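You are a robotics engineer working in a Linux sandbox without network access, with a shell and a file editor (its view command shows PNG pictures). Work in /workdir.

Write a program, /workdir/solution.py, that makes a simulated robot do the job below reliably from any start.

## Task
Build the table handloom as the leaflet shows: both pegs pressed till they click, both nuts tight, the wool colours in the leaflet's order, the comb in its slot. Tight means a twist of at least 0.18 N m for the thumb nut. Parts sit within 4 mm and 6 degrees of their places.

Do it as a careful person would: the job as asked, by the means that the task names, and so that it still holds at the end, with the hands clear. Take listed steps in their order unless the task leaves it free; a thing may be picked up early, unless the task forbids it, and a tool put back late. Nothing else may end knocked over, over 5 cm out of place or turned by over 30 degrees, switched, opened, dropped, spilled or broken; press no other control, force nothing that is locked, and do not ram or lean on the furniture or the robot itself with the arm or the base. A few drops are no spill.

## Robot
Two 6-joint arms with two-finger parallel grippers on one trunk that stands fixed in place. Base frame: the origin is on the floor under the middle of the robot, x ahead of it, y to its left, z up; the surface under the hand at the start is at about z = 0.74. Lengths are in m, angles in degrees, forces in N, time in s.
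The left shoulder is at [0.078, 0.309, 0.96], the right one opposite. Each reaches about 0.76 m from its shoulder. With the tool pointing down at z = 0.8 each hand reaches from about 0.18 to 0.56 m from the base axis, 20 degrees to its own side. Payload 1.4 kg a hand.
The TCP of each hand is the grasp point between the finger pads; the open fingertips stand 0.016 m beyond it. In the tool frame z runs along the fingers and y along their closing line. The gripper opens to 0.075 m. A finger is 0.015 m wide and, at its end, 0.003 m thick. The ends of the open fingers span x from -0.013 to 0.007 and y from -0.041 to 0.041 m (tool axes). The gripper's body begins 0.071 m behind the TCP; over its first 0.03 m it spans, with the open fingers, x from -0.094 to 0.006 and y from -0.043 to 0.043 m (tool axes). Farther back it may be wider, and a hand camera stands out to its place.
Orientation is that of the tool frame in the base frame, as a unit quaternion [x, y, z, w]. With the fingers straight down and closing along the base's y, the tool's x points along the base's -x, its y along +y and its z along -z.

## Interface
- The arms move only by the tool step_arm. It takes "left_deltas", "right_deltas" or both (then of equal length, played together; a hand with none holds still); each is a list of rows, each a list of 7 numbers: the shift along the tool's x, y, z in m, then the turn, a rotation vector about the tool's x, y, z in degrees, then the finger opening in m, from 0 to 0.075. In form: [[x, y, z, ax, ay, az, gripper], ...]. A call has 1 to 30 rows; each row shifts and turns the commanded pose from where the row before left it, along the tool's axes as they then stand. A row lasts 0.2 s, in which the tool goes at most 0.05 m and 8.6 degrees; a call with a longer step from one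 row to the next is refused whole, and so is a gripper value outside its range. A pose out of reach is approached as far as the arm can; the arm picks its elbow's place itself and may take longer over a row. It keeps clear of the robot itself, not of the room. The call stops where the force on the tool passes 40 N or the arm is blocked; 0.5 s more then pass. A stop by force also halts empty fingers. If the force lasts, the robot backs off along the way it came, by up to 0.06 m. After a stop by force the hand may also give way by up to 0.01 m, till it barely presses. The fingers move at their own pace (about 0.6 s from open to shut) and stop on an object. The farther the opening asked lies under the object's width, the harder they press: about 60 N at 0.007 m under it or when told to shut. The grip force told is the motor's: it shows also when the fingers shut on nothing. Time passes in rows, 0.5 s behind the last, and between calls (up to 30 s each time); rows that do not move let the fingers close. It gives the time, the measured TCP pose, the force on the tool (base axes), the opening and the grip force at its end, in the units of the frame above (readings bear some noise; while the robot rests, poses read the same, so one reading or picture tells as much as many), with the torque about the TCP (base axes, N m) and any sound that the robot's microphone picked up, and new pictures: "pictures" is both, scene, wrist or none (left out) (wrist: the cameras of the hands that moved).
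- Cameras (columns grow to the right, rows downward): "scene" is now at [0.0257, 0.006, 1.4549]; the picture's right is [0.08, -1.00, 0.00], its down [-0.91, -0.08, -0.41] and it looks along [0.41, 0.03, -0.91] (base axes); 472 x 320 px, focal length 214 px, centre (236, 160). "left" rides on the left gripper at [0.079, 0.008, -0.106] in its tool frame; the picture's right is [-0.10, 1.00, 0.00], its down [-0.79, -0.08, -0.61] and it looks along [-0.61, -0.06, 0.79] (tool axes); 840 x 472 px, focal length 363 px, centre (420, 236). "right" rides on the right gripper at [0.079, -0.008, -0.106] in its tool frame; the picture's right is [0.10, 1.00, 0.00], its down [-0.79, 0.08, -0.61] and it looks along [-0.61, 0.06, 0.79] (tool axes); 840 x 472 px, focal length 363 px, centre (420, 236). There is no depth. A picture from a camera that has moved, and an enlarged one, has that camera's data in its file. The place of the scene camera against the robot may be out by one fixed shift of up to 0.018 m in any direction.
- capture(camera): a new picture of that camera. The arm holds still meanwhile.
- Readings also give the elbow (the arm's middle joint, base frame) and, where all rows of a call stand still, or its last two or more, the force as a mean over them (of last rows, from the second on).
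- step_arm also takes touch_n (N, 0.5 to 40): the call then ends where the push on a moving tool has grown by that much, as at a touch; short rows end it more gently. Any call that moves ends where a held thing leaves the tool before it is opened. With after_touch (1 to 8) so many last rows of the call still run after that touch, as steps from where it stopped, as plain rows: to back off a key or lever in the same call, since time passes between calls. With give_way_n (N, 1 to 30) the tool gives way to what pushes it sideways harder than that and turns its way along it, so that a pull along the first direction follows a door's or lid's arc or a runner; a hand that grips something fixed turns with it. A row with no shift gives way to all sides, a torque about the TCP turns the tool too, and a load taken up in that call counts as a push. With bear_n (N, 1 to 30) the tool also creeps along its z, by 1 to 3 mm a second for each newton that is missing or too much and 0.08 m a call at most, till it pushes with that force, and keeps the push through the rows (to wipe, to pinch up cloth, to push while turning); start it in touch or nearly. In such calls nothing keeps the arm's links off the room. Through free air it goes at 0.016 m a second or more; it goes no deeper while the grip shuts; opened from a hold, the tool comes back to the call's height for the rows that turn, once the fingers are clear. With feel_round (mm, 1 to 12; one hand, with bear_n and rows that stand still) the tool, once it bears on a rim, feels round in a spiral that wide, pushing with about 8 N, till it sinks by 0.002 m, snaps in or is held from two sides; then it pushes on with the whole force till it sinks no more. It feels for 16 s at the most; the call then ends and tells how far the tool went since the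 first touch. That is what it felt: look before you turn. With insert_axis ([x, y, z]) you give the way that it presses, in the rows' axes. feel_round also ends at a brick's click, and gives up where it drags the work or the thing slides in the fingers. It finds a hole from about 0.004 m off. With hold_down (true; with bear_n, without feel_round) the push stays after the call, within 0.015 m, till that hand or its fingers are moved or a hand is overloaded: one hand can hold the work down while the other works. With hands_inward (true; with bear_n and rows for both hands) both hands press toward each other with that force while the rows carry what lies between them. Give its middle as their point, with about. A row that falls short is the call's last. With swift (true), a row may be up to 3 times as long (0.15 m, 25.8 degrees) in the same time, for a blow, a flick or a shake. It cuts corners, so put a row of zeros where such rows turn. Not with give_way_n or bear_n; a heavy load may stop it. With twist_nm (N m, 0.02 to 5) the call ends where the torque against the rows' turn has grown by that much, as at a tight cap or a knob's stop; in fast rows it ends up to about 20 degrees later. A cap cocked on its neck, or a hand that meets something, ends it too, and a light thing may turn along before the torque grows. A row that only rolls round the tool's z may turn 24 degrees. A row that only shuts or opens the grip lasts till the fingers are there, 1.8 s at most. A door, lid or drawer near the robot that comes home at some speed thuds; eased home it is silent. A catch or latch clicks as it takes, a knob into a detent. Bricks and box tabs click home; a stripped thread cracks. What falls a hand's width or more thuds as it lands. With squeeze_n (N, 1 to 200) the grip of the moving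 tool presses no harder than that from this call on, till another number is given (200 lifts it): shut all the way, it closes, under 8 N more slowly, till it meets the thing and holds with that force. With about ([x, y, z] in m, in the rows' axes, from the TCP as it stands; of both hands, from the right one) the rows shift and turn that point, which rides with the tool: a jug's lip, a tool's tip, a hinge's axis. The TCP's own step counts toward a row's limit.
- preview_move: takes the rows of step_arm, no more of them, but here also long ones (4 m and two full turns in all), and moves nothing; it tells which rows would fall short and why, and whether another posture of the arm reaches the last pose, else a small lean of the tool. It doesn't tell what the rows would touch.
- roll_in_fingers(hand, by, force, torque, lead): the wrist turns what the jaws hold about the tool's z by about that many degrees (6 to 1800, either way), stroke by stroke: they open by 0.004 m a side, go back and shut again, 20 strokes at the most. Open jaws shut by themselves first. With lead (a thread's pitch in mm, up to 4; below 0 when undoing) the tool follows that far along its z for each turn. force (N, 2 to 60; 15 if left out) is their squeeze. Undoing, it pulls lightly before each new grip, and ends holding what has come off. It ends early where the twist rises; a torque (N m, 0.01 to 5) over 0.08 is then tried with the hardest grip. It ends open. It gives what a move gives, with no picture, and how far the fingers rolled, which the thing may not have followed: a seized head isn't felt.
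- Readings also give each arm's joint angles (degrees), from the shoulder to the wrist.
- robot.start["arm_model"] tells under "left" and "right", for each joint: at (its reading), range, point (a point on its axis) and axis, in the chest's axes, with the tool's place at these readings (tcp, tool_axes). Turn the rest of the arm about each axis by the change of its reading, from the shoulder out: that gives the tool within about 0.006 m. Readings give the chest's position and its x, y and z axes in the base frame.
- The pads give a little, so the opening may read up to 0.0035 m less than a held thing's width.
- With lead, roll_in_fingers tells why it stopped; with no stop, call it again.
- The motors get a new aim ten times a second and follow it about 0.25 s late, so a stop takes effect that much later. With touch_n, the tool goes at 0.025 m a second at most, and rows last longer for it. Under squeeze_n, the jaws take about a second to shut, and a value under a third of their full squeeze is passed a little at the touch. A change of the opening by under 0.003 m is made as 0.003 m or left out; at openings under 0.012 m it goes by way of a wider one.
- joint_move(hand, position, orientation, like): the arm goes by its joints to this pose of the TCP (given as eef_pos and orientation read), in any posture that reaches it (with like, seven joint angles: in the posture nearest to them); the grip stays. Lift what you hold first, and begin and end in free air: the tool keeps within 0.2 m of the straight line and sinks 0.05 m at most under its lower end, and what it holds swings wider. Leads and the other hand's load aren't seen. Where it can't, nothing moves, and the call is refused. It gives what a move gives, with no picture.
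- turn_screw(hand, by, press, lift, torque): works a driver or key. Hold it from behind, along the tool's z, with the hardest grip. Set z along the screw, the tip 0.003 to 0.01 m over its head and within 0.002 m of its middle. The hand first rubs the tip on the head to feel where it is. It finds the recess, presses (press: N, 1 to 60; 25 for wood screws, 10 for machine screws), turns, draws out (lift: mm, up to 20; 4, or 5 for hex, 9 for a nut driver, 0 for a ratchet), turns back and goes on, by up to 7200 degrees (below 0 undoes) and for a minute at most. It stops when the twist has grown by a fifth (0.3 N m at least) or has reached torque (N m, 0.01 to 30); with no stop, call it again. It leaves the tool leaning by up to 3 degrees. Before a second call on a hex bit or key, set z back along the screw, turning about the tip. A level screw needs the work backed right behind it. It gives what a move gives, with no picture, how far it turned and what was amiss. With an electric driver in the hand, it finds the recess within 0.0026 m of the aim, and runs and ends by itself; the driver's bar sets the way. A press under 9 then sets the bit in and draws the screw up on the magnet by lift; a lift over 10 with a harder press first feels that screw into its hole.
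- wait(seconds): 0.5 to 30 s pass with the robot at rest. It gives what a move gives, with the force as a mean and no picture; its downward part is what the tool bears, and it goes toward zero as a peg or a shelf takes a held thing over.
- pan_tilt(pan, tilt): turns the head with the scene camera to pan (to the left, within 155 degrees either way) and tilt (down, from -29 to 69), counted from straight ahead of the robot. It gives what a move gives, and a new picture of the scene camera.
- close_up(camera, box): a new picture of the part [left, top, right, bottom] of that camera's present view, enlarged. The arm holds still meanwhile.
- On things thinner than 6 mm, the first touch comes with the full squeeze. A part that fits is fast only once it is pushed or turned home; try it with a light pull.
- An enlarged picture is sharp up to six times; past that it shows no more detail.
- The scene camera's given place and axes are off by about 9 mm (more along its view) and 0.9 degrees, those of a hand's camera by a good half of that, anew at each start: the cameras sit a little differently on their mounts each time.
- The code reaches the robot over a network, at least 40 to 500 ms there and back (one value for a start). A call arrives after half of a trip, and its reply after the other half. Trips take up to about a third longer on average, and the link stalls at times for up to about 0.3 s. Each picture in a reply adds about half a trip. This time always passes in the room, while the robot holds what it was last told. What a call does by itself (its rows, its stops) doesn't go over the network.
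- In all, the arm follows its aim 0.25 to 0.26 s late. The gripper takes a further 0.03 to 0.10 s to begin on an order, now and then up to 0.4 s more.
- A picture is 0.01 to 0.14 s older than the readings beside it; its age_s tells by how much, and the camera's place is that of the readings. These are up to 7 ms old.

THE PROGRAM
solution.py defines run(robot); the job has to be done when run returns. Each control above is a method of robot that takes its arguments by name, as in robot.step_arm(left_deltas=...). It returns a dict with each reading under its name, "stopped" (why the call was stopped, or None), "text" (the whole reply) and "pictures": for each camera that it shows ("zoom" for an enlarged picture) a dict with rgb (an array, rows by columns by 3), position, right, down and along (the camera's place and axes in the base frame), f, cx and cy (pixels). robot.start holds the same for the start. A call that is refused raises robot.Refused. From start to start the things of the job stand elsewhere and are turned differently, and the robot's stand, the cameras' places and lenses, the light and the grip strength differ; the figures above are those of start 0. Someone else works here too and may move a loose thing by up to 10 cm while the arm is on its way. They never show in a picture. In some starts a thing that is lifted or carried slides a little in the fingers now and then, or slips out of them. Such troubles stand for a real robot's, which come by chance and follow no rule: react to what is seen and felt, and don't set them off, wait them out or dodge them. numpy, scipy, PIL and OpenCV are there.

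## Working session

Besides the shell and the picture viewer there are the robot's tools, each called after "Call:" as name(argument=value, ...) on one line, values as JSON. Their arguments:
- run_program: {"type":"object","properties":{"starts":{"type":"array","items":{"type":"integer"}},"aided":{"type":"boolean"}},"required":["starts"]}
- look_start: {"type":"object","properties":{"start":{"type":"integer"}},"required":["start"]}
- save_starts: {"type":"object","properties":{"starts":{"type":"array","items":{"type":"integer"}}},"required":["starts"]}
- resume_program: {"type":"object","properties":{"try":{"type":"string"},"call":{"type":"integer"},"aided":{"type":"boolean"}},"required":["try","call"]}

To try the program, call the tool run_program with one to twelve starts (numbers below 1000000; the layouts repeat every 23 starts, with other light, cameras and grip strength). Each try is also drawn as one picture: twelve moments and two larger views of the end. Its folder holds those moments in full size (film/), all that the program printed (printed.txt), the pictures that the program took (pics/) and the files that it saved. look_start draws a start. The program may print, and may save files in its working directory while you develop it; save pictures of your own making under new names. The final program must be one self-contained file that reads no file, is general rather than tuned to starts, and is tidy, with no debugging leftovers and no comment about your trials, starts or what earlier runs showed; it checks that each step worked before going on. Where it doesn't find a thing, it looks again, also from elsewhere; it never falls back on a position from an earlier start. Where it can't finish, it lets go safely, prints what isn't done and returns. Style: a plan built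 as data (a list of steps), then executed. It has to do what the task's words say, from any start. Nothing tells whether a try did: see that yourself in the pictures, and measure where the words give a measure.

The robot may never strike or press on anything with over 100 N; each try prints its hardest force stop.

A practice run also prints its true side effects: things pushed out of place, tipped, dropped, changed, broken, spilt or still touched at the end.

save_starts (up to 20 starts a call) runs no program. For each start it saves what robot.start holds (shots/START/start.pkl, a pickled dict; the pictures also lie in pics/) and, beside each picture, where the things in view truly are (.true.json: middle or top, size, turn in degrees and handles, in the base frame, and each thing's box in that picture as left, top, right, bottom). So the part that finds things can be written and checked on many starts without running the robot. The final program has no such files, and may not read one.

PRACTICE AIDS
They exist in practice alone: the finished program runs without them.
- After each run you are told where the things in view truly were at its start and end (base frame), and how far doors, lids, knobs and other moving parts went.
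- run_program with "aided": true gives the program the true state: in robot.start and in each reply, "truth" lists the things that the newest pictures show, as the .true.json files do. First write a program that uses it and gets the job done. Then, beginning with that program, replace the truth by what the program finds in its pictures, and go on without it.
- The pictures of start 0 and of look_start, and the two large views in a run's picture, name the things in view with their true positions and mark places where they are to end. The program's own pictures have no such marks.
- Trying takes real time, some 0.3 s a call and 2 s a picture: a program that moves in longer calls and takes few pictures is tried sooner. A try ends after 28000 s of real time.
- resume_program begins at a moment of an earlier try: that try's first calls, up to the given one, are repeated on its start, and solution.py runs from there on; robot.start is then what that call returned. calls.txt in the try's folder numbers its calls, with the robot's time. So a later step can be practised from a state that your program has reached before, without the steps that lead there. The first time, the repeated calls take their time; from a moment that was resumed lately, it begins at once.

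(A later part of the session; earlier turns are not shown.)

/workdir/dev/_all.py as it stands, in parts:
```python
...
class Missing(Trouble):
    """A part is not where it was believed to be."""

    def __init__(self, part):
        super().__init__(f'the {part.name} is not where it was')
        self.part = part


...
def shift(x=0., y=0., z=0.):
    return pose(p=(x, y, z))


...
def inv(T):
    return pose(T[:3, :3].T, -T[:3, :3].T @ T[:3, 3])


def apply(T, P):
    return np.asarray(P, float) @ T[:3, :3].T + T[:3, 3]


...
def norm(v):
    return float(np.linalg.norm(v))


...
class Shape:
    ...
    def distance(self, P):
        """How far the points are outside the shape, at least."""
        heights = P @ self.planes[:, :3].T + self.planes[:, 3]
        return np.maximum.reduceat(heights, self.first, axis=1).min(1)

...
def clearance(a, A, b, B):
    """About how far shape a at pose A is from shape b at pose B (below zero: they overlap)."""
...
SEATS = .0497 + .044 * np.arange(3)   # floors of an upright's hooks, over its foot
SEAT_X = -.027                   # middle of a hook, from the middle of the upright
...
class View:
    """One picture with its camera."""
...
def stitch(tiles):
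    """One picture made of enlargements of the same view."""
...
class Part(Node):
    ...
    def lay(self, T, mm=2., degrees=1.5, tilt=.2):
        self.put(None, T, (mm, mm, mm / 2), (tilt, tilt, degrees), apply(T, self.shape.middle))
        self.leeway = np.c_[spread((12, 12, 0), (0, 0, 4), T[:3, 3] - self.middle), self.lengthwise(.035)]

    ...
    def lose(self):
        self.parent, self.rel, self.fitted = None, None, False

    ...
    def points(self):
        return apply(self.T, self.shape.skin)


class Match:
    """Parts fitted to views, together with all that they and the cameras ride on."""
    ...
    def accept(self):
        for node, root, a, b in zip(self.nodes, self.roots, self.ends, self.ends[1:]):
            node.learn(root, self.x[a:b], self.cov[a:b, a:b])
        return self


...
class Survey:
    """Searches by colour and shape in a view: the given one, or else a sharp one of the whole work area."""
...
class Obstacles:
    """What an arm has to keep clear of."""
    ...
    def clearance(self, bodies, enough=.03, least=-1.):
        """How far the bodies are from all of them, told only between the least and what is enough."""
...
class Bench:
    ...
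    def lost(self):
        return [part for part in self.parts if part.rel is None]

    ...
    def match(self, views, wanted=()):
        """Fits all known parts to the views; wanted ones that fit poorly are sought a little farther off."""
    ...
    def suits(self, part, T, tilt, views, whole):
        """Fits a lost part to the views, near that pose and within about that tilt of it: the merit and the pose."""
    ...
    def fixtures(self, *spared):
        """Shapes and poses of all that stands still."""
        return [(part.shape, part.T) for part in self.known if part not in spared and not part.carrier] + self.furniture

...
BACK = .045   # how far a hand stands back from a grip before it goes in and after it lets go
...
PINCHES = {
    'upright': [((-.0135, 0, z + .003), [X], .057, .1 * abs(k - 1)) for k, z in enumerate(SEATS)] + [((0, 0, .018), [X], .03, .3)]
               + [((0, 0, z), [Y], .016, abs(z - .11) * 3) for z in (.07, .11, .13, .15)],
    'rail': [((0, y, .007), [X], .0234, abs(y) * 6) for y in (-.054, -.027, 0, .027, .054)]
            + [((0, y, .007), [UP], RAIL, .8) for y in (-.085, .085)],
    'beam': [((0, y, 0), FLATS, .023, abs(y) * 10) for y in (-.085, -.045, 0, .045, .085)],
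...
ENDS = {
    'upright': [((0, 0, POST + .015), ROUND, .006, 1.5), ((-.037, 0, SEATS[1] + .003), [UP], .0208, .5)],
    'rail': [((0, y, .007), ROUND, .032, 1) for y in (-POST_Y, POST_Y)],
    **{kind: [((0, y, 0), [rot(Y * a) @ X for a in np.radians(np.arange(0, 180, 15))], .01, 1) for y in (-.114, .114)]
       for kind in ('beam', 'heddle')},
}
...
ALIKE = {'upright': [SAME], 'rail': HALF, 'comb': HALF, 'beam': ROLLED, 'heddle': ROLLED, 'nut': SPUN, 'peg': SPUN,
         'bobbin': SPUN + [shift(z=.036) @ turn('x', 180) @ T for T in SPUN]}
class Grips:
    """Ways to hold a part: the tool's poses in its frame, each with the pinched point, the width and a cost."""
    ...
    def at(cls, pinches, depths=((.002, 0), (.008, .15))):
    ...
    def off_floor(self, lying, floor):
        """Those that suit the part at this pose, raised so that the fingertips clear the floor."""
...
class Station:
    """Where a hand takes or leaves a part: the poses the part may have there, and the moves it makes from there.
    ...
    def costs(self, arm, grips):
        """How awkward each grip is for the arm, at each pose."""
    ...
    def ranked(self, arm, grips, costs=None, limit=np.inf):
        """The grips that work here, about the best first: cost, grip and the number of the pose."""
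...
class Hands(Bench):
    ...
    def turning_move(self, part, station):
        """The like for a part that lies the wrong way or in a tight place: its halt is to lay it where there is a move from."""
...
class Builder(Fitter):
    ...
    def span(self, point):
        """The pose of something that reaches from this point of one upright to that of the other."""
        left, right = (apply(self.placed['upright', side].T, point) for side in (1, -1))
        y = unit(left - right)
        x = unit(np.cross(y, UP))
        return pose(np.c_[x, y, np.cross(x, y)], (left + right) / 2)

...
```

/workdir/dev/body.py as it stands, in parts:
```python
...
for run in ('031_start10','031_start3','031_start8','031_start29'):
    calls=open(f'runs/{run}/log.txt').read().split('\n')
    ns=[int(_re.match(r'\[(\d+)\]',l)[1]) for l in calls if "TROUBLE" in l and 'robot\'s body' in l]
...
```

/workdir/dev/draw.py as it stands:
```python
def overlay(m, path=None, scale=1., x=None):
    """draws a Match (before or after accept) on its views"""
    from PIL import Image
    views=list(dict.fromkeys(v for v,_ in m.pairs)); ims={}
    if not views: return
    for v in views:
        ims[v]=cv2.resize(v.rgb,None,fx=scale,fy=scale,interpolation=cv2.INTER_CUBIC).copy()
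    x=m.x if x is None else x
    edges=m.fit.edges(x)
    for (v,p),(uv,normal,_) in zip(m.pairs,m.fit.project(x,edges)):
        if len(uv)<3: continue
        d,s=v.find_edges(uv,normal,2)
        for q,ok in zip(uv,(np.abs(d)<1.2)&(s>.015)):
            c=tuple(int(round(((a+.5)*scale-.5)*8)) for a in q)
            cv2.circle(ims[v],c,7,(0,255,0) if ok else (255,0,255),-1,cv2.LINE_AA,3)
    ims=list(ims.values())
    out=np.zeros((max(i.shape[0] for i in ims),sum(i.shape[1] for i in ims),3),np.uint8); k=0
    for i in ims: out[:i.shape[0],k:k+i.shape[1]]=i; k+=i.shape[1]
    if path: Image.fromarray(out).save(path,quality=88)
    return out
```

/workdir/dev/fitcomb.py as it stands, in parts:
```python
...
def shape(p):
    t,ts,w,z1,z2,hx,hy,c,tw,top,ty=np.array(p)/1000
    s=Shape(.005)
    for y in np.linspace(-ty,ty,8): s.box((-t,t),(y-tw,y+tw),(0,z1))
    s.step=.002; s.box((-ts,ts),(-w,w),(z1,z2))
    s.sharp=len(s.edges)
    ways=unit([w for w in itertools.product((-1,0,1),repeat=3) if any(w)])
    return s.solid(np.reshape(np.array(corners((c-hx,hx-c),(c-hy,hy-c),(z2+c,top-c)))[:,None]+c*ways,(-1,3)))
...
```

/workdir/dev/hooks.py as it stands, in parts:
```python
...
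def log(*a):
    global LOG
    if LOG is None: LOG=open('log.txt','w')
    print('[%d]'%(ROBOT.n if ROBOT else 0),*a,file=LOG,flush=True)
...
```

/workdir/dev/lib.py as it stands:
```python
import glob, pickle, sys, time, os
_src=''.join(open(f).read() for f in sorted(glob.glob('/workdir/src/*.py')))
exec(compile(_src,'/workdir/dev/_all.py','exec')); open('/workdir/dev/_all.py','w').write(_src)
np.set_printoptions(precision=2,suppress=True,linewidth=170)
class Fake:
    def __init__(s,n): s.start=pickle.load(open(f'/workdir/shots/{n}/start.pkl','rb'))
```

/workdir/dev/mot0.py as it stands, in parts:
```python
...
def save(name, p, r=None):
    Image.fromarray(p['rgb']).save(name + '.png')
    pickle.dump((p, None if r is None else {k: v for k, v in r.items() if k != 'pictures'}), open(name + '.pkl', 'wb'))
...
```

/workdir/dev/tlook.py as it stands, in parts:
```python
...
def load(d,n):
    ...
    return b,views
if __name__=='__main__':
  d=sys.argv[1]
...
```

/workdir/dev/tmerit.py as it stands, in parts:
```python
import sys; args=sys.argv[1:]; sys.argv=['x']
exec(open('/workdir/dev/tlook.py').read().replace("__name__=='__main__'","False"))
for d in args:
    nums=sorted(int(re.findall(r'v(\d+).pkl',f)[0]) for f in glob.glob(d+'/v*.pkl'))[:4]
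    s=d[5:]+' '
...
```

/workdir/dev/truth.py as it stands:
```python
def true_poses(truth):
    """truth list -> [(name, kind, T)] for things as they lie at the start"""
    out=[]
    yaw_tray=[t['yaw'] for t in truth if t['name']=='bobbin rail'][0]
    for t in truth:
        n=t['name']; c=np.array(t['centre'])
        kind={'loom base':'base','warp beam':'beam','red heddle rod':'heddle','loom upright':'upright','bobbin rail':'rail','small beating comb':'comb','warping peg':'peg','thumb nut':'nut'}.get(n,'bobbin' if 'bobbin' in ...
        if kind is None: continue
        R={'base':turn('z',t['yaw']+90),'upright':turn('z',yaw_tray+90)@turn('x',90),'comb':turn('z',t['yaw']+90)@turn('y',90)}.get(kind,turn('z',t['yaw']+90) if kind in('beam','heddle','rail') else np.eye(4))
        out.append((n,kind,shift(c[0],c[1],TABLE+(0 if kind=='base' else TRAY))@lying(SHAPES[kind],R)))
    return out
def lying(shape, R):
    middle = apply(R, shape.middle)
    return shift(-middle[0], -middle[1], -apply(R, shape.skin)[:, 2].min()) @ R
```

```bash
cd /workdir; for d in runs/0[2-4][0-9]_start*; do [ -f $d/log.txt ] && grep -A1 -H 'left the tool' $d/log.txt | grep -v '^--' | paste - - | sed 's|runs/||; s|/log.txt||g' | sed -E 's/call [0-9]+ step_arm//; s/the commanded pose.*TROUBLE//; s/is not where it was//; s/:[0-9]+//g' | cut -c1-210; done | grep -v 'squeeze' | head -50; echo; ls -d runs/0[2-4][0-9]_start* | wc -l
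```

```text
028_start6:[378]    {} | stopped in row 5 (right hand): the held thing left the tool;  Missing('the beam ') check <- travel <- placing <- __enter__ <- hang_rod
028_start6:[631]    {} | stopped in row 14 (left hand): the held thing left the tool;  Missing('the nut ') check <- travel <- placing <- __enter__ <- set_nut
028_start6:[787]    {} | stopped in row 6 (left hand): the held thing left the tool; the commanded pose is now the measured one	runs/028_start6-[787] GAVE UP Traceback (most recent call last):
028_start6:<run_path>.Trouble: the left arm was stopped: stopped in row 6 (left hand): the held thing left the tool; the commanded pose is now the measured one	runs/028_start6-
031_start6:[587]    {} | stopped in row 5 (left hand): the held thing left the tool;  Missing('the nut ') check <- travel <- placing <- __enter__ <- set_nut
031_start8:[87]    {} | stopped in row 5 (left hand): the held thing left the tool;  Missing('the upright ') check <- travel <- hand_over <- fetch <- placing
040_start51:[949]    {} | stopped in row 4 (left hand): the held thing left the tool;  Missing('the nut ') check <- pick <- fetch <- placing <- __enter__
041_start51:[79]    {} | stopped in row 5 (left hand): the held thing left the tool;  Missing('the upright ') check <- travel <- hand_over <- fetch <- placing
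041_start51:[1381]    {} | stopped in row 4 (left hand): the held thing left the tool;  Missing('the comb ') check <- pick <- fetch <- placing <- __enter__
041_start70:[78]    {} | stopped in row 4 (left hand): the held thing left the tool;  Missing('the upright ') check <- pick <- fetch <- placing <- __enter__
041_start70:[783]    {} | stopped in row 10 (left hand): the held thing left the tool;  Missing('the nut ') check <- travel <- placing <- __enter__ <- set_nut
042_start69:[465]    {} | stopped in row 1 (right hand): the held thing left the tool;  Missing('the beam ') check <- travel <- travel <- hand_over <- fetch

76
```

View /workdir/runs/042_start73/film.png

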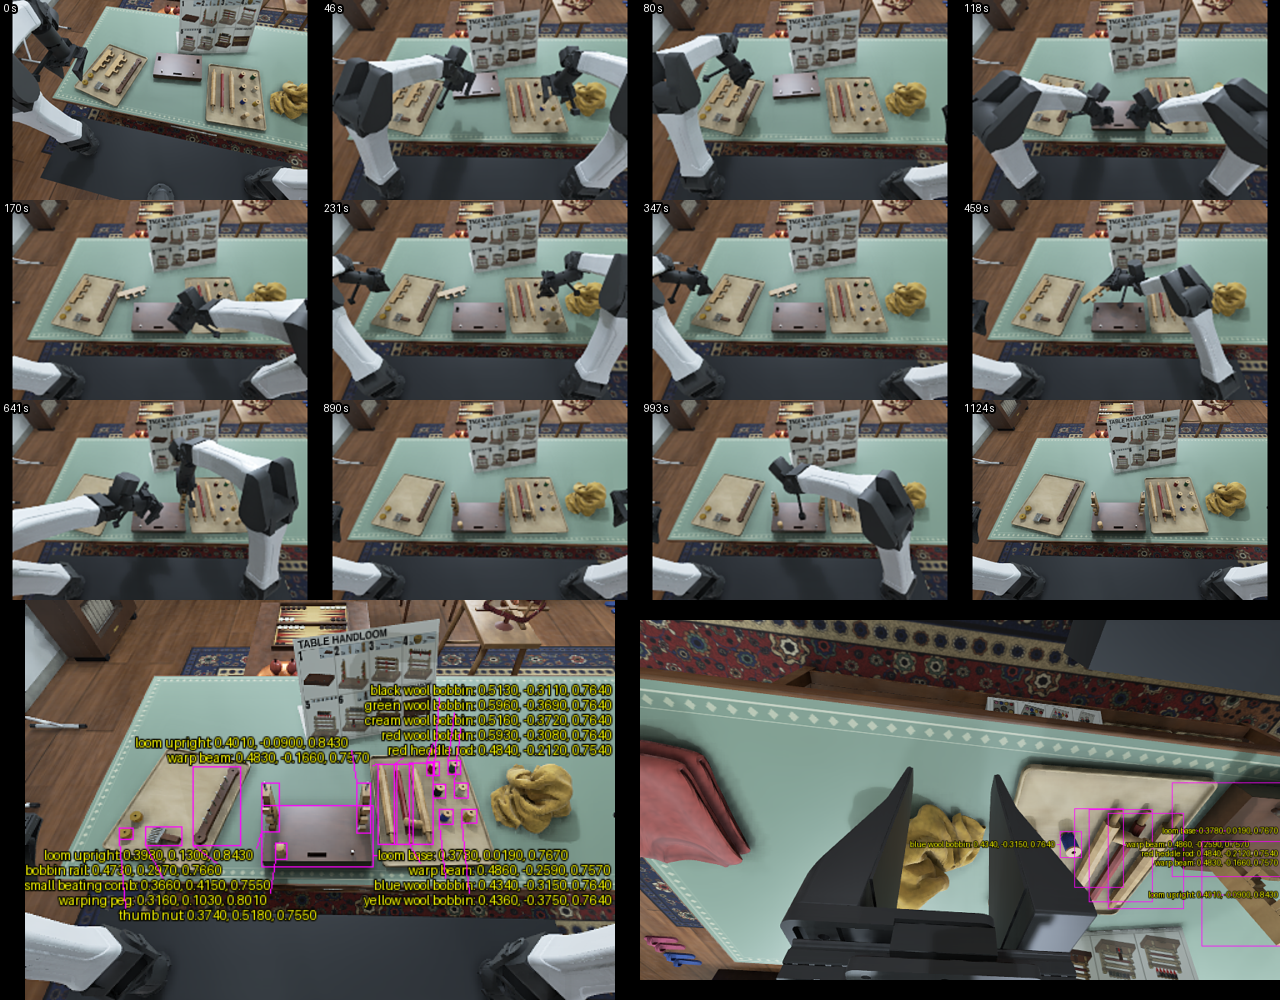

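```bash
cd /workdir && W=250 ./lg 042_start79 90 302 | grep -E 'DROPPED|examine|!!!|recovered' | head -30; echo; W=220 ./lg 042_start73 405 530 | grep -E 'DROPPED|examine|!!!|recovered|pinch|set_down'; echo; W=220 ./lg 042_start77 460 553 | grep -E 'DROPPED|examine|!!!|recovered|pinch|set_down|confirm'
```

```text
[97] DROPPED upright at (loom frame) [214.8 137.3 127.4] width 0.0
[97] !!! TROUBLE Missing('the upright is not where it was') check:1522 <- travel:2571 <- hand_over:1794 <- fetch:1907 <- placing:2018
[113]    examine upright [((401, 436, 795), (0, 1, 0)), ((411, 437, 793), (0, 1, 0)), ((433, 435, 797), (0, 1, 0)), ((402, 461, 753), (0, 1, 0)), ((419, 464, 750), (0, 1, 0)), ((416, 413, 830), (0, 1, 0)), ((376, 411, 831), (0, 1, 0)), ((397, 412, 83
[118]    examined upright None
[121]    examine upright [((474, -74, 826), (0, 1, 0)), ((607, -184, 748), (0, -1, 0)), ((498, -70, 827), (0, 1, 0)), ((488, -67, 829), (0, 1, 0)), ((511, -60, 827), (0, -1, 0)), ((521, -62, 824), (0, -1, 0)), ((613, -189, 746), (0, -1, 0)), ((602, -
[127]    examined upright None
[127]    examine upright [((416, 428, 794), (0, 1, 0)), ((441, 427, 793), (0, 1, 0)), ((409, 463, 750), (0, 1, 0)), ((429, 426, 792), (0, -1, 0)), ((590, 474, 750), (0, -1, 0)), ((430, 426, 793), (0, 1, 0)), ((579, 476, 748), (0, -1, 0)), ((402, 423,
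[132]    examined upright None
[137]    examine upright [((560, 104, 753), (0, 1, 0)), ((561, 104, 753), (0, 1, 0)), ((553, 98, 753), (0, 1, 0)), ((708, 202, 753), (0, -1, 0)), ((701, 197, 753), (0, -1, 0)), ((716, 207, 753), (0, -1, 0))]
[143]    examined upright None
[149]    examine upright [((531, -93, 818), (1, 0, 0)), ((344, -106, 818), (1, 0, 0))]
[155]    examined upright None
[155]    examine upright [((550, -200, 751), (0, -1, 0)), ((465, -53, 833), (0, -1, 0)), ((386, -77, 830), (0, 1, 0)), ((430, -92, 832), (0, 1, 0)), ((424, -232, 754), (0, 1, 0)), ((425, -84, 826), (0, 1, 0)), ((500, -61, 826), (0, -1, 0)), ((415, -1
[160]    examined upright None
[160]    examine upright [((410, 430, 791), (0, 1, 0)), ((420, 466, 748), (0, 1, 0)), ((405, 460, 756), (0, 1, 0)), ((401, 431, 792), (0, -1, 0)), ((433, 432, 791), (0, -1, 0))]
[166]    examined upright None
[171]    examine upright [((559, 102, 753), (0, 1, 0)), ((552, 97, 753), (0, 1, 0)), ((559, 100, 753), (0, 1, 0)), ((699, 196, 753), (0, -1, 0))]
[177]    examined upright None
[183]    examine upright [((559, 111, 753), (0, 1, 0)), ((557, 108, 753), (0, 1, 0))]
[188]    examined upright None
[188]    examine upright [((403, 458, 791), (0, 1, 0)), ((406, 462, 748), (0, 1, 0))]
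[193]    examined upright None
[198]    examine upright [((558, 99, 753), (0, 1, 0)), ((701, 194, 753), (0, 1, 0)), ((561, 101, 753), (0, -1, 0)), ((552, 92, 753), (0, -1, 0)), ((564, 101, 753), (0, 1, 0)), ((707, 198, 753), (0, -1, 0))]
[204]    examined upright None
[204]    examine upright [((386, -208, 788), (1, 0, 0))]
[209]    examined upright None
[209]    examine upright [((532, -174, 752), (0, 1, 0))]
[214]    examined upright None
[217] recovered; unknown: ['upright']
[301] !!! TROUBLE Missing('the upright is not where it was') loose:2007 <- stand_upright:2155 <- carry_out:2339

[408]    pinch right peg tilt 0 width 20.5 of 22.0
[414] DROPPED peg at (loom frame) [  27.7 -277.7  129.2] width 0.0
[414] !!! TROUBLE Missing('the peg is not where it was') check:1522 <- travel:2571 <- placing:2023 <- __enter__:141 <- press_peg:2162
[428]    examine peg [((434, 146, 786), (0, 1, 0))]
[433]    examined peg None
[433]    examine peg [((567, -546, 745), (0, 0, 1))]
[438]    examined peg None
[441]    examine peg [((440, 32, 786), (0, 1, 0)), ((437, 21, 786), (0, 1, 0)), ((444, 23, 786), (0, 1, 0)), ((426, 32, 775), (0, 0, 1)), ((459, -17, 746), (0, 0, 1))]
[446]    examined peg None
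[459]    examine peg [((569, -203, 756), (0, 1, 0))]
[465]    examined peg None
[465]    examine peg [((437, -134, 786), (0, 1, 0))]
[470]    examined peg None
[470]    examine peg [((390, 108, 776), (0, 0, 1))]
[475]    examined peg (array([385.3, 123.7, 800.2]), array([ -0.1,  -0. , -10. ]))
[478] recovered; unknown: []
[493]    pinch right peg tilt 60 width 42.5 of 22.0
[493] !!! TROUBLE Trouble('the fingers have not got the peg') pinch:1714 <- pinch:2491 <- take:1721 <- pick:1734 <- fetch:1905
[505] recovered; unknown: []
[519]    pinch right peg tilt 59 width 42.5 of 22.0
[519] !!! TROUBLE Trouble('the fingers have not got the peg') pinch:1714 <- pinch:2491 <- take:1721 <- pick:1734 <- fetch:1905

[465]    pinch right heddle tilt 10 width 14.8 of 16.0
[471] DROPPED heddle at (loom frame) [  14.5 -139.7  230.4] width 0.0
[471] !!! TROUBLE Missing('the heddle is not where it was') check:1522 <- travel:2571 <- placing:2023 <- __enter__:141 <- hang_rod:2169
[495]    examine heddle [((425, 120, 784), (0, 0, 1)), ((423, 107, 784), (0, 0, 1))]
[501]    examined heddle None
[501]    examine heddle [((433, 114, 818), (0, 1, 1)), ((423, 116, 798), (0, 0, 1))]
[506]    examined heddle None
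[513]    examine heddle [((570, -172, 800), (0, 0, 1))]
[519]    examined heddle None
[524]    examine heddle [((565, 139, 753), (0, 0, 1)), ((565, 138, 754), (0, 0, 1)), ((544, 123, 753), (0, 0, 1))]
[530]    examined heddle None
[530]    examine heddle [((525, 103, 774), (0, 0, 1))]
[535]    examined heddle None
[535]    examine heddle [((486, 65, 820), (0, 1, 1))]
[540]    examined heddle None
[553] recovered; unknown: ['heddle']
[553] !!! TROUBLE Missing('the heddle is not where it was') loose:2007 <- hang_rod:2167 <- carry_out:2339
```

```bash
cd /workdir && ls runs/042_start79/film runs/042_start79/pics | head -20; python - <<'EOF'
from PIL import Image
import glob
ims=[]
for r in ('042_start79','042_start77','042_start72'):
    f=sorted(glob.glob(f'/workdir/runs/{r}/film.png'))[0]
    im=Image.open(f).convert('RGB'); ims.append(im.crop((960,400,1280,600)).resize((640,400),Image.LANCZOS))
out=Image.new('RGB',(1280,800))
for i,im in enumerate(ims): out.paste(im,(640*(i%2),400*(i//2)))
out.save('/workdir/v/three.png')
EOF
```

```text
runs/042_start79/film:
00_0s.png
01_65s.png
02_144s.png
03_225s.png
04_414s.png
05_653s.png
06_1029s.png
07_1282s.png
08_1585s.png
09_1992s.png
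10_2583s.png
11_3169s.png

runs/042_start79/pics:
000_left.json
000_left.png
000_right.json
000_right.png
000_scene.json
```

View /workdir/v/three.png

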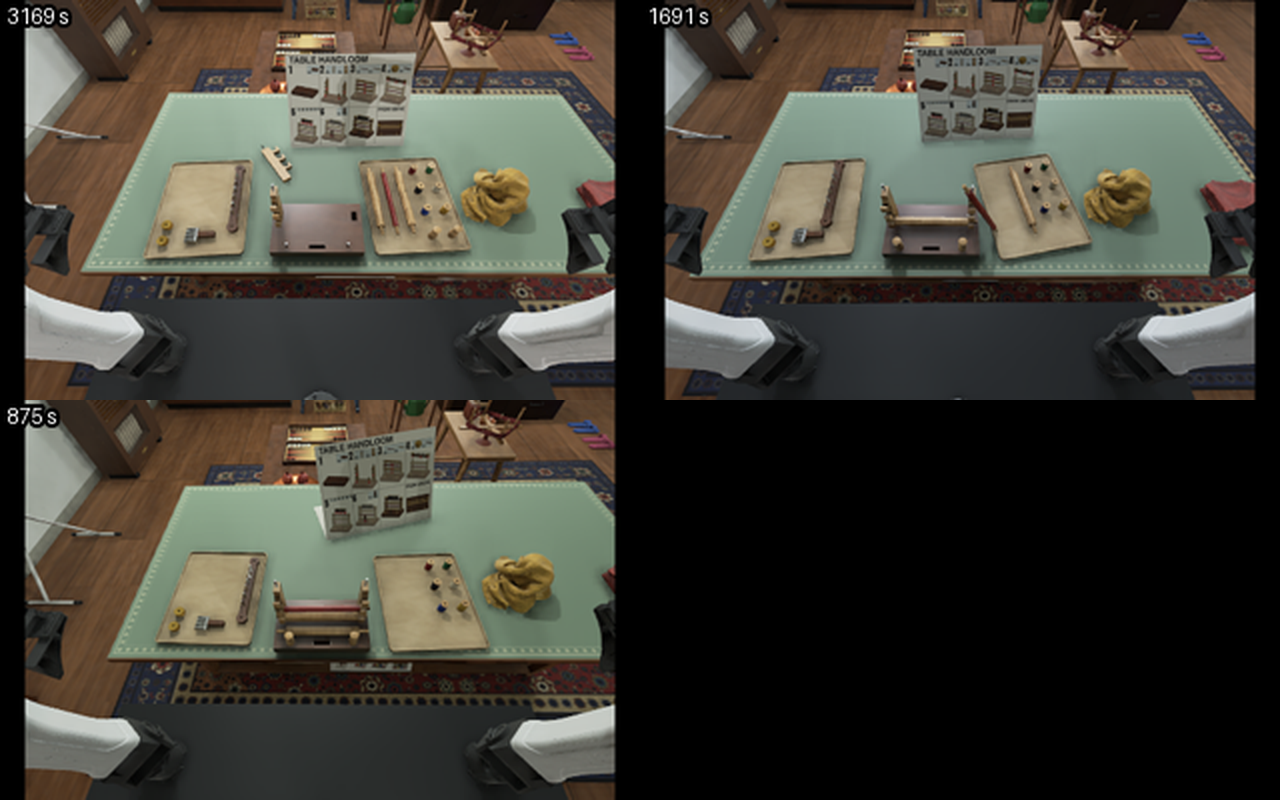

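```bash
cd /workdir && ls runs/042_start73/ | grep -E '^o4[1-9]' | tr '\n' ' '; python - <<'EOF'
from PIL import Image
a=Image.open('/workdir/runs/042_start73/o475.jpg'); b=Image.open('/workdir/runs/042_start73/o465.jpg'); print(a.size,b.size)
w=1400
a=a.resize((w,a.height*w//a.width)); b=b.resize((w,b.height*w//b.width))
out=Image.new('RGB',(w,a.height+b.height)); out.paste(a,(0,0)); out.paste(b,(0,a.height)); out.save('/workdir/v/two.jpg',quality=88)
EOF
```

```text
o410.jpg o433.jpg o438.jpg o441.jpg o446.jpg o452.jpg o459.jpg o465.jpg o470.jpg o475.jpg o485.jpg o487.jpg (1312, 472) (1312, 472)
```

View /workdir/v/two.jpg

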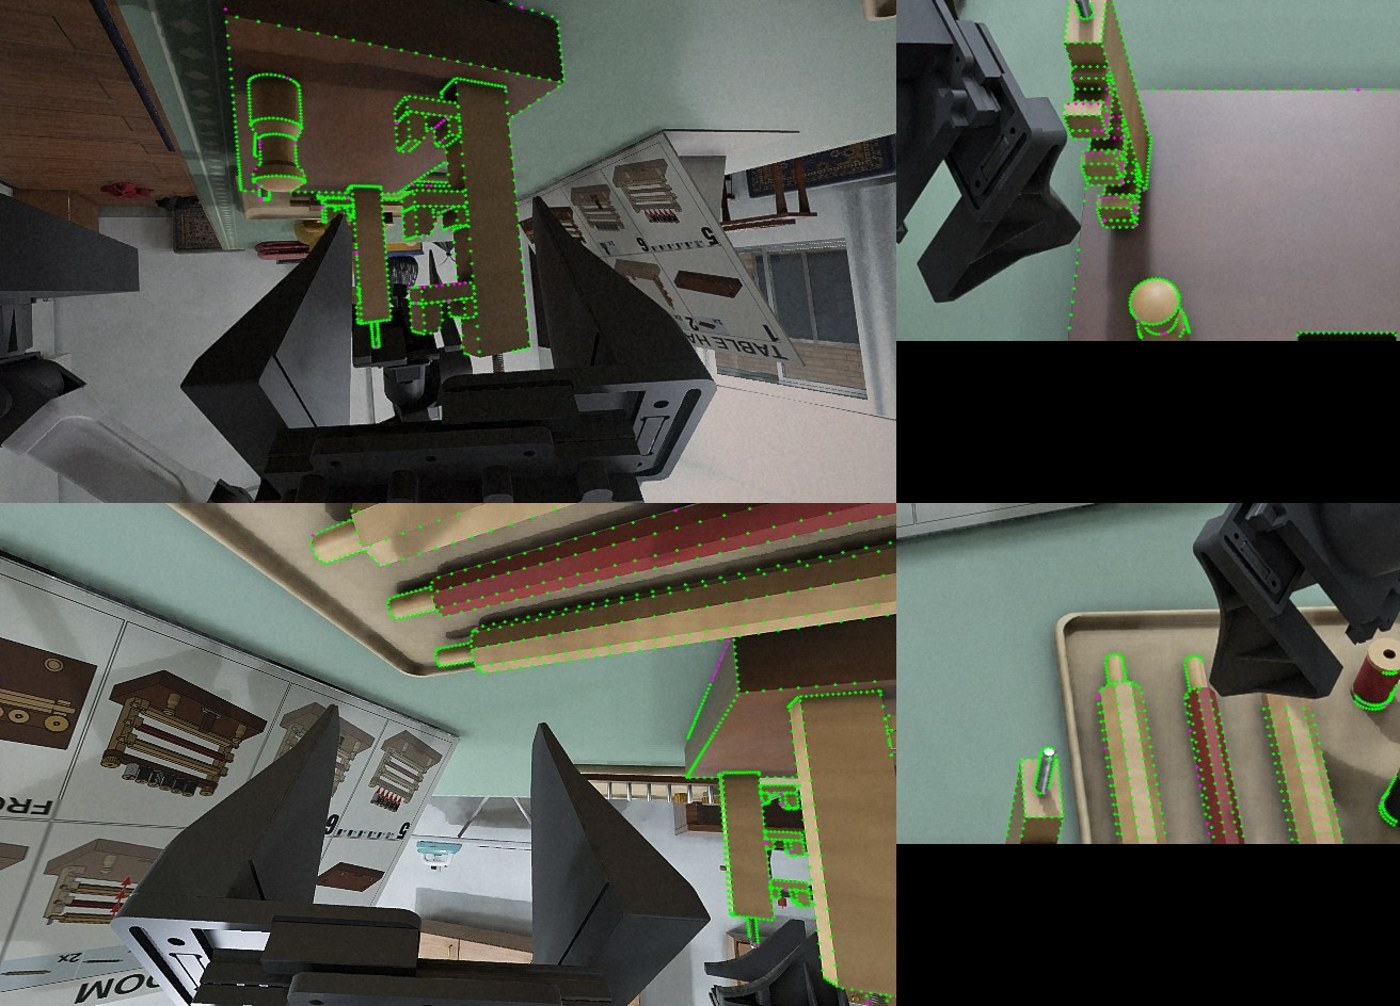

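```bash
cd /workdir && cat dev/tsurvey.py | head -30; ls runs/042_start73/pics | grep -E '^4(1|2)[0-9]_' | grep png | tr '\n' ' '; sed -n 1,128p src/20_shapes.py
```

```text
exec(open('/workdir/dev/lib.py').read()); exec(open('/workdir/dev/truth.py').read()); exec(open('/workdir/dev/draw.py').read())
for n in map(int,sys.argv[1:]):
    d=pickle.load(open(f'runs/009_start{n}/survey.pkl','rb'))
    lens=Lens(None,'scene',d['full'])
    S=Survey(lens,stitch(d['tiles']))
    t=time.time(); known=[]; mer=[]
    tr=true_poses(d['truth'])
    for p in [Part(k) for k in os.environ["K"].split()] if "K" in os.environ else [Part("base"),Part("heddle")]+[Part("bobbin",c) for c in "red blue green yellow black cream".split()]+[Part(k) for k in "beam beam rail upright upright comb nut nut peg peg".split()]:
        if S.find(p,known): known.append(p)
        mer.append(S.merit)
    lens.root=spread(5,.4)
    for p in known: p.put(None,p.T,(20,20,.5),(.3,.3,2),p.middle)
    m=Match([(S.view,p) for p in known],None,(6,4,3,2,2,2)).accept()
    overlay(m,f'v/o{n}.png',1.)
    print(n,'%.1fs'%(time.time()-t),len(known),np.array(mer))
    err=[]
    for name,kind,T in tr:
        q=apply(T,SHAPES[kind].middle)
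        c=[p for p in known if p.kind==kind and (kind!='bobbin' or p.colour in name)]
        if c: err.append(np.r_[(min(c,key=lambda p:norm(p.middle-q)).middle-q)*1e3,q])
    err=np.array(err); A=np.c_[np.ones(len(err)),err[:,3:5]]; res=err[:,:3]-A@np.linalg.lstsq(A,err[:,:3],rcond=None)[0]
    print('   mean',err[:,:3].mean(0),'max dev',np.abs(err-err.mean(0)).max(0)[:3],'res',np.abs(res).max(0), 'tilt %.1f'%max(angle(p.T[:3,2],UP) for p in known if p.kind in('nut','peg','bobbin','rail')))
410_zoom.png 411_right.png 412_zoom.png 416_zoom.png 417_right.png 418_zoom.png 420_zoom.png 421_right.png 422_zoom.png 425_zoom.png 426_right.png 427_zoom.png # ---------------------------------------------------------------- shapes

def corners(x, y, z):
    return list(itertools.product(x, y, z))


class Shape:
    """A rigid thing as edge samples (to find it in pictures) and convex solids (for what it hides or hits)."""

    def __init__(self, step=.003):
        self.step, self.cones, self.solids = step, [], []
        self.edges, self.skin = np.zeros((0, 12)), np.zeros((0, 3))
        self.sharp = np.inf   # the edges from this one on are rounded, and show only as outlines

    def line(self, a, b, n1, n2):
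        """An edge from a to b between faces with these normals."""
        a, b = np.array(a, float), np.array(b, float)
        steps = norm(b - a) / self.step
        n = int(np.clip(steps, 1, 10 + steps / 3))
        P = a + (b - a) * ((np.arange(n) + .5) / n)[:, None]
        self.edges = np.vstack([self.edges, np.c_[P, np.tile(np.r_[unit(b - a), n1, n2], (n, 1))]])
        return self

    def solid(self, points, edges=True):
        points = np.array(points, float)
        hull = ConvexHull(points)
        planes, skin = hull.equations, [self.skin, points[hull.vertices], points.mean(0)]
        self.solids.append(np.unique(planes.round(6), axis=0))
        for i, triangle in enumerate(hull.simplices):
            for k, j in enumerate(hull.neighbors[i]):
                if j > i and planes[i, :3] @ planes[j, :3] < .99:
                    a, b = points[np.delete(triangle, k)]
                    skin.append(np.linspace(a, b, int(norm(b - a) / .012) + 2)[1:-1])
                    if edges:
                        self.line(a, b, planes[i, :3], planes[j, :3])
        self.skin = np.vstack(skin)
        self.middle = (self.skin.min(0) + self.skin.max(0)) / 2
        self.radius = np.linalg.norm(self.skin - self.middle, axis=1).max()
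        counts = [len(s) for s in self.solids]
        self.planes, self.first = np.vstack(self.solids), np.cumsum([0] + counts[:-1])
        return self

    def box(self, x, y, z, edges=True):
        return self.solid(corners(x, y, z), edges)

    def ring(self, T, r, z, side, face):
        n = int(np.clip(9 * r / self.step, 12, 40))
        a = (np.arange(n) + .5) * 2 * np.pi / n
        out, R = np.c_[np.cos(a), np.sin(a), 0 * a], T[:3, :3].T
        normals = [(out * m[0] + UP * m[1]) @ R for m in (side, face)]
        self.edges = np.vstack([self.edges, np.c_[apply(T, out * r + UP * z), np.cross(UP, out) @ R, *normals]])
        return self

    def lathe(self, profile, T=np.eye(4), bore=0.):
        """A turned body; the profile lists (radius, height) from the foot up."""
        profile = np.array(profile, float)
        normals = [(0, -1)] + [(b, -a) for a, b in unit(np.diff(profile, axis=0))] + [(0, 1)]
        for i, (r, z) in enumerate(profile):
            if np.dot(normals[i], normals[i + 1]) < .6:
                self.ring(T, r, z, normals[i], normals[i + 1])
            if i and z > profile[i - 1, 1] + 1e-5:
                self.cones.append((T, *profile[i - 1], r, z))
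                around = np.arange(10) * np.pi / 5
                rims = [(q * np.cos(b), q * np.sin(b), h) for q, h in profile[i - 1:i + 1] for b in around]
                self.solid(apply(T, rims), False)
        if bore:
            self.ring(T, bore, profile[-1, 1], (0, 1), (0, 1)).ring(T, bore, profile[0, 1], (0, -1), (0, -1))
        return self

    def pocket(self, x, y, z):
        c = [(x[0], y[0], z), (x[1], y[0], z), (x[1], y[1], z), (x[0], y[1], z)]
        for i in range(4):
            self.line(c[i - 1], c[i], UP, UP)
        return self

    def distance(self, P):
        """How far the points are outside the shape, at least."""
        heights = P @ self.planes[:, :3].T + self.planes[:, 3]
        return np.maximum.reduceat(heights, self.first, axis=1).min(1)

    def hides(self, P, eye, margin):
        """Which of the points the shape, grown by the margin, hides from the eye."""
        hidden = np.zeros(len(P), bool)
        near = np.linalg.norm(np.cross(unit(eye - P), self.middle - P), axis=1) < self.radius + 2 * abs(margin)
        if near.any():
            P = P[near]
            rate = (eye - P) @ self.planes[:, :3].T
            t = (margin - P @ self.planes[:, :3].T - self.planes[:, 3]) / np.where(rate == 0, 1e-12, rate)
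            enter = np.maximum.reduceat(np.where(rate < 0, t, 0), self.first, axis=1)
            leave = np.minimum.reduceat(np.where(rate >= 0, t, 1), self.first, axis=1)
            hidden[near] = (np.maximum(enter, 0) < np.minimum(leave, 1)).any(1)
        return hidden

    def outline(self, eye):
        """Points, directions and weights of the edges that an eye at this place sees."""
        E = self.edges
        sight = unit(eye - E[:, :3])
        a, b = (sight * E[:, 6:9]).sum(1), (sight * E[:, 9:12]).sum(1)
        keep = np.where(np.arange(len(E)) < self.sharp, np.maximum(a, b) > .1, a * b < 0)
        P, D, W = [E[keep, :3]], [E[keep, 3:6]], [np.where(np.minimum(a, b) < 0, 1, .7)[keep]]
        for T, r0, z0, r1, z1 in self.cones:
            e = apply(inv(T), eye)
            c = (r0 + (r1 - r0) / (z1 - z0) * (e[2] - z0)) / max(np.hypot(e[0], e[1]), 1e-9)
            if abs(c) < .98:
                n = int(np.clip((z1 - z0) / self.step * 1.3, 1, 12))
                for side in np.arctan2(e[1], e[0]) + np.arccos(c) * np.array([-1, 1]):
                    p0, p1 = apply(T, [(r * np.cos(side), r * np.sin(side), z) for r, z in ((r0, z0), (r1, z1))])
                    P.append(p0 + (p1 - p0) * ((np.arange(n) + .5) / n)[:, None])
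                    D.append(np.tile(unit(p1 - p0), (n, 1)))
                    W.append(np.ones(n))
        P, D, W = np.vstack(P), np.vstack(D), np.concatenate(W)
        seen = ~self.hides(P, eye, -.0003) if self.solids else np.ones(len(P), bool)
        return P[seen], D[seen], W[seen]


def clearance(a, A, b, B):
    """About how far shape a at pose A is from shape b at pose B (below zero: they overlap)."""
    T = inv(B) @ A
    apart = norm(apply(T, a.middle) - b.middle) - a.radius - b.radius
    if apart > .03:
        return apart
    least = .03
    for one, other, U in ((a, b, T), (b, a, inv(T))):
        P = apply(U, one.skin)
        P = P[np.linalg.norm(P - other.middle, axis=1) < other.radius + .03]
        if len(P):
            least = min(least, other.distance(P).min())
    return least
```

```bash
cd /workdir && sed -n 412,432p runs/042_start73/calls.txt | cut -c1-150; ls runs/042_start73/pics | wc -l; ls runs/042_start73/pics | tail -3; cat runs/042_start73/pics/410_zoom.json
```

```text
412 800.0 s step_arm
413 801.5 s step_arm
414 803.0 s step_arm
415 803.9 s step_arm
416 805.5 s step_arm
417 807.0 s step_arm
418 807.9 s step_arm
419 808.2 s preview_move
420 813.3 s step_arm
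421 813.6 s preview_move
422 820.2 s step_arm
423 820.4 s close_up
424 820.7 s close_up
425 821.0 s close_up
426 821.3 s close_up
427 821.6 s close_up
428 821.9 s close_up
429 824.4 s preview_move
430 831.1 s step_arm
431 831.3 s close_up
432 831.6 s close_up
468
614_zoom.png
615_zoom.json
615_zoom.png
{"position": [0.2457, 0.4025, 1.0275], "right": [0.9813, 0.163, 0.102], "down": [-0.062, -0.2337, 0.9703], "along": [0.182, -0.9585, -0.2193], "f": 869.7, "cx": 437.2, "cy": 564.8, "age_s": 0.046}
```

```bash
cd /workdir && cat > dev/sv.py <<'EOF'
"""surveys(run_dir): the stitched head surveys of a run, in order"""
import json
from PIL import Image
def surveys(d):
    out=[]; group=[]
    for f in sorted(glob.glob(d+'/pics/*.json'),key=lambda f:int(os.path.basename(f).split('_')[0])):
        j=json.load(open(f)); n=int(os.path.basename(f).split('_')[0])
        if 'zoom' in f and j['position'][2]>1.3 and abs(j['f']-720)<25 and (not group or n==group[-1][0]+1): group.append((n,f,j))
        else:
            if len(group)>=4: out.append(group)
            group=[(n,f,j)] if 'zoom' in f and j['position'][2]>1.3 and abs(j['f']-720)<25 else []
    if len(group)>=4: out.append(group)
    return [(g[0][0],[dict(j,rgb=np.array(Image.open(f[:-4]+'png').convert('RGB'))) for n,f,j in g]) for g in out]
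EOF
cat > /tmp/t1.py <<'EOF'
import sys; sys.argv=['x']
exec(open('/workdir/dev/tlook.py').read().replace("__name__=='__main__'","False")); exec(open('/workdir/dev/sv.py').read())
S=surveys('runs/042_start73'); print([(n,len(t)) for n,t in S])
v=stitch(S[-1][1]); print(v['rgb'].shape); Image.fromarray(v['rgb']).save('v/sv.png')
EOF
python /tmp/t1.py
```

```text
[(7, 6), (116, 6), (163, 6), (468, 6), (549, 6), (577, 6), (585, 6), (593, 6), (602, 6), (610, 6)]
(392, 1371, 3)
```

View /workdir/v/sv.png

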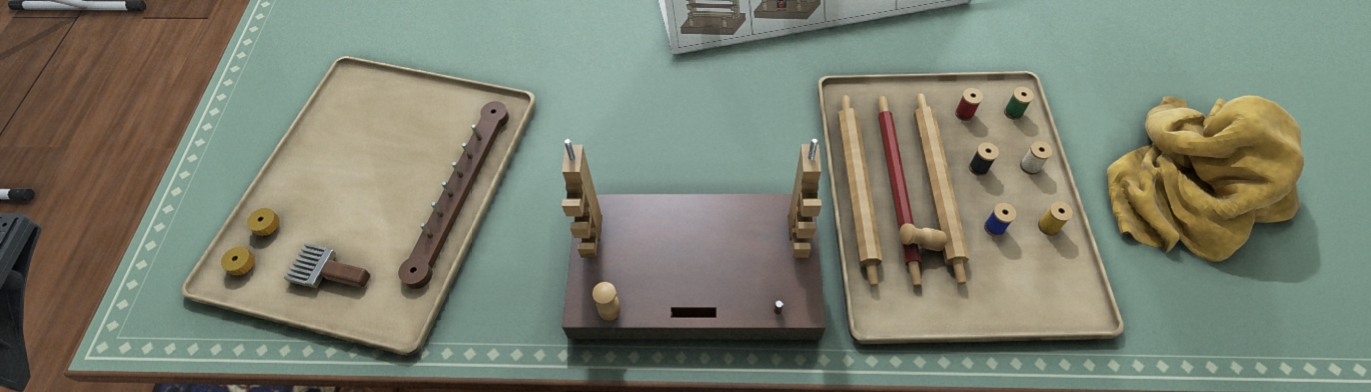

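```bash
cd /workdir && cat > dev/texam.py <<'EOF'
import sys; args=sys.argv[1:]; sys.argv=['x']
exec(open('/workdir/dev/tlook.py').read().replace("__name__=='__main__'","False"))
def cases(d):
    L=open(d+'/log.txt').read().split('\n'); nums=sorted(int(re.findall(r'v(\d+).pkl',f)[0]) for f in glob.glob(d+'/v*.pkl'))
    for l in L:
        m=re.match(r'\[(\d+)\]\s+examined (.*?) \(array\(\[(.*?)\]',l)
        if m:
            n=int(m[1]); later=[k for k in nums if k>n]
            if not later: continue
            b,views=load(d,n); b2,_=load(d,later[0]); mid=np.array([float(x) for x in m[3].split(',')])/1000
            idx=[i for i,p in enumerate(b2.parts) if p.name==m[2] and p.rel is not None and b.parts[i].rel is None and norm(p.middle-mid)<.01]
            if idx: yield n,b,views,b.parts[idx[0]],b2.parts[idx[0]].T
if __name__=='__main__':
  for d in args:
    for n,b,views,part,T in cases(d):
        b.match(views).accept(); whole=Survey(views[0].lens,views[0])
        res=max((b.suits(part,T,t,views,whole) for t in (.4,6)),key=lambda r:r[0])
        part.lay(res[1]); m=Match([(v,part) for v in views],b.screens,(3,2)); part.lose()
        flesh=np.random.default_rng(0).uniform(part.shape.skin.min(0),part.shape.skin.max(0),(3000,3)); flesh=apply(res[1],flesh[part.shape.distance(flesh)<0])
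        inside=sum((s.distance(apply(inv(U),flesh))<0).mean() for s,U in b.fixtures())
        print(d[5:],n,part.name,'merit %.2f'%res[0],[(c,round(s,2)) for c,s in m.quality],'room %.1f'%(1e3*Obstacles(b.fixtures()).clearance([(part.shape,res[1])])),'inside %.2f'%inside,flush=True)
EOF
(python dev/texam.py runs/041_start* runs/042_start69 > /tmp/e1.txt 2>&1 & python dev/texam.py runs/042_start7* > /tmp/e2.txt 2>&1; wait); cat /tmp/e1.txt /tmp/e2.txt
```

```text
041_start48 640 nut merit 0.97 [(106, 0.96), (99, 1.0)] room 30.0 inside 0.00
041_start51 100 upright merit 0.94 [(302, 0.95), (415, 0.94)] room 24.0 inside 0.00
041_start51 1401 comb merit 0.95 [(236, 0.93), (237, 0.93)] room 30.0 inside 0.00
041_start70 101 upright merit 0.91 [(295, 0.87), (415, 0.95)] room 30.0 inside 0.00
041_start70 805 nut merit 0.94 [(104, 0.93), (146, 0.89)] room 30.0 inside 0.00
042_start69 358 peg merit 0.92 [(136, 0.89), (134, 0.95)] room 19.1 inside 0.00
042_start69 450 beam merit 0.93 [(116, 0.95), (243, 0.93)] room 0.6 inside 0.00
042_start69 484 beam merit 0.95 [(114, 0.96), (242, 0.95)] room 1.5 inside 0.00
042_start69 1129 red bobbin merit 0.88 [(188, 0.91), (188, 0.86)] room 30.0 inside 0.00
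042_start69 1266 cream bobbin merit 0.94 [(189, 0.9), (192, 0.97)] room 29.6 inside 0.00
042_start73 117 upright merit 0.91 [(290, 0.89), (391, 0.94)] room 10.8 inside 0.00
042_start73 157 upright merit 0.95 [(248, 0.97), (380, 0.94)] room 30.0 inside 0.00
042_start73 475 peg merit 0.77 [(105, 0.76), (40, 0.7)] room -3.3 inside 0.18
042_start75 42 comb merit 0.95 [(230, 0.97), (266, 0.95)] room 30.0 inside 0.00
042_start75 382 peg merit 0.90 [(104, 0.93), (146, 0.88)] room 0.7 inside 0.00
042_start75 550 heddle merit 0.91 [(215, 0.93), (224, 0.88)] room 0.3 inside 0.00
042_start75 651 beam merit 0.89 [(228, 0.86), (258, 0.93)] room 30.0 inside 0.00
042_start75 1536 comb merit 0.94 [(241, 0.94), (237, 0.93)] room 30.0 inside 0.00
042_start77 172 rail merit 0.95 [(486, 0.92), (497, 0.97)] room 17.0 inside 0.00
```

```bash
cd /workdir && W=220 ./lg 042_start72 515 545 | grep -E 'DROPPED|examine|!!!|recovered|pinch|set_down'; ls runs/042_start72/ck_5[2-9]* ; cat > /tmp/t2.py <<'EOF'
import sys; sys.argv=['x']
exec(open('/workdir/dev/tlook.py').read().replace("__name__=='__main__'","False")); exec(open('/workdir/dev/sv.py').read())
d='runs/042_start72'
nums=sorted(int(re.findall(r'v(\d+).pkl',f)[0]) for f in glob.glob(d+'/v*.pkl')); print(nums[-5:])
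b,views=load(d,nums[-1]); b.grips={kind: Grips.at(p) for kind,p in PINCHES.items()}
print([(p.name,(p.middle*1000).round()) for p in b.known if p.kind in('beam','base')],b.lost)
EOF
python /tmp/t2.py
```

```text
[520] DROPPED beam at (loom frame) [-37.8  -1.6 205.3] width 0.0
[520] !!! TROUBLE Missing('the beam is not where it was') check:1522 <- travel:2571 <- placing:2023 <- __enter__:141 <- hang_rod:2169
[537]    examine beam [((359, -2, 788), (0, 0, 1)), ((359, -2, 788), (0, 0, 1)), ((359, 4, 787), (0, 0, 1))]
[543]    examined beam (array([358.2,  -1.8, 791.1]), array([ 0. , -0.1, 10. ]))
[543] recovered; unknown: []
[543] !!! TROUBLE Trouble('no hand can bring the beam to its place') fetch:1912 <- placing:2018 <- __enter__:141 <- hang_rod:2169 <- carry_out:2339
runs/042_start72/ck_543_look.pkl
[500, 506, 509, 516, 543]
[('base', array([392.,  -0., 768.])), ('beam', array([399.,  -1., 803.]))] [<__main__.Part object at 0x7f51f10a7c50>]
```

```bash
cd /workdir && cat > /tmp/t2.py <<'EOF'
import sys; sys.argv=['x']
exec(open('/workdir/dev/tlook.py').read().replace("__name__=='__main__'","False")); exec(open('/workdir/dev/sv.py').read())
d='runs/042_start72'
b,views=load(d,543); b.grips={kind: Grips.at(p) for kind,p in PINCHES.items()}
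b.match(views).accept(); whole=Survey(views[0].lens,views[0]); part=b.lost[0]
for tilt in (.4,6):
  m,T=b.suits(part,shift(.359,-.002,.788),tilt,views,whole); print(m,(inv(b.base.T)@T).round(3))
part.lay(T)
b.survey=Survey(b.head,View(stitch(surveys(d)[-1][1])))
place=lambda: b.span((SEAT_X,0,SEATS[2]+.005)); way=[shift(*b.base.T[:3,:3]@w) for w in np.array([(-.045,0,.05),(-.033,0,.02),(0,0,.02)])]
st=Station(b,part,[place()@U for U in ALIKE['beam']],way,.012,1.)
for play in (.02,.009):
  src=Station(b,part,[part.T],[shift(z=BACK)],play)
  for name,g in (('pinch',Grips.at(PINCHES['beam'])),('ends',Grips.at(ENDS['beam']))):
    g=g.off_floor(part.T,part.points[:,2].min())
    for arm in b.arms:
        c=src.costs(arm,g)[:,0]; r=list(itertools.islice(src.ranked(arm,g),3))
        print(play,name,arm.side,len(g),np.isfinite(c).sum(),[(round(float(c),2),round(float(cr),2),(gr.points[0]*1000).round(),((part.T@gr.G[0])[:3,2]*10).round()) for c,cr,gr,k in r])
t=time.time(); print(b.turning_move(part,st)[:3],time.time()-t)
EOF
python /tmp/t2.py
```

```text
0.9675697191697191 [[ 1.  0. -0. -0.]
 [-0.  1. -0. -0.]
 [ 0.  0.  1.  0.]
 [ 0.  0.  0.  1.]]
0.943387451258419 [[ 1.  0. -0. -0.]
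 [-0.  1.  0. -0.]
 [ 0. -0.  1.  0.]
 [ 0.  0.  0.  1.]]
0.02 pinch left 1156 79 []
0.02 pinch right 1156 69 []
0.02 ends left 2126 87 [(1.17, 0.67, array([   0., -114.,    0.]), array([ 3., -2., -9.])), (1.25, 0.71, array([   0., -114.,    0.]), array([ 3., -2., -9.])), (1.25, 0.73, array([  0., 114.,   0.]), array([-0., -7., -8.]))]
0.02 ends right 2126 102 [(1.22, 0.76, array([   0., -114.,    0.]), array([ 2.,  5., -8.])), (1.24, 0.61, array([   0., -114.,    0.]), array([ 2.,  6., -7.])), (1.25, 0.59, array([   0., -114.,    0.]), array([ 2.,  8., -6.]))]
0.009 pinch left 1156 79 []
0.009 pinch right 1156 69 []
0.009 ends left 2126 87 [(1.17, 0.65, array([   0., -114.,    0.]), array([ 3., -2., -9.])), (1.25, 0.71, array([   0., -114.,    0.]), array([ 3., -2., -9.])), (1.25, 0.55, array([  0., 114.,   0.]), array([-0., -7., -8.]))]
0.009 ends right 2126 102 [(1.22, 0.79, array([   0., -114.,    0.]), array([ 2.,  5., -8.])), (1.24, 0.43, array([   0., -114.,    0.]), array([ 2.,  6., -7.])), (1.25, 0.41, array([   0., -114.,    0.]), array([ 2.,  8., -6.]))]
(inf, None, None) 0.3047604560852051
```

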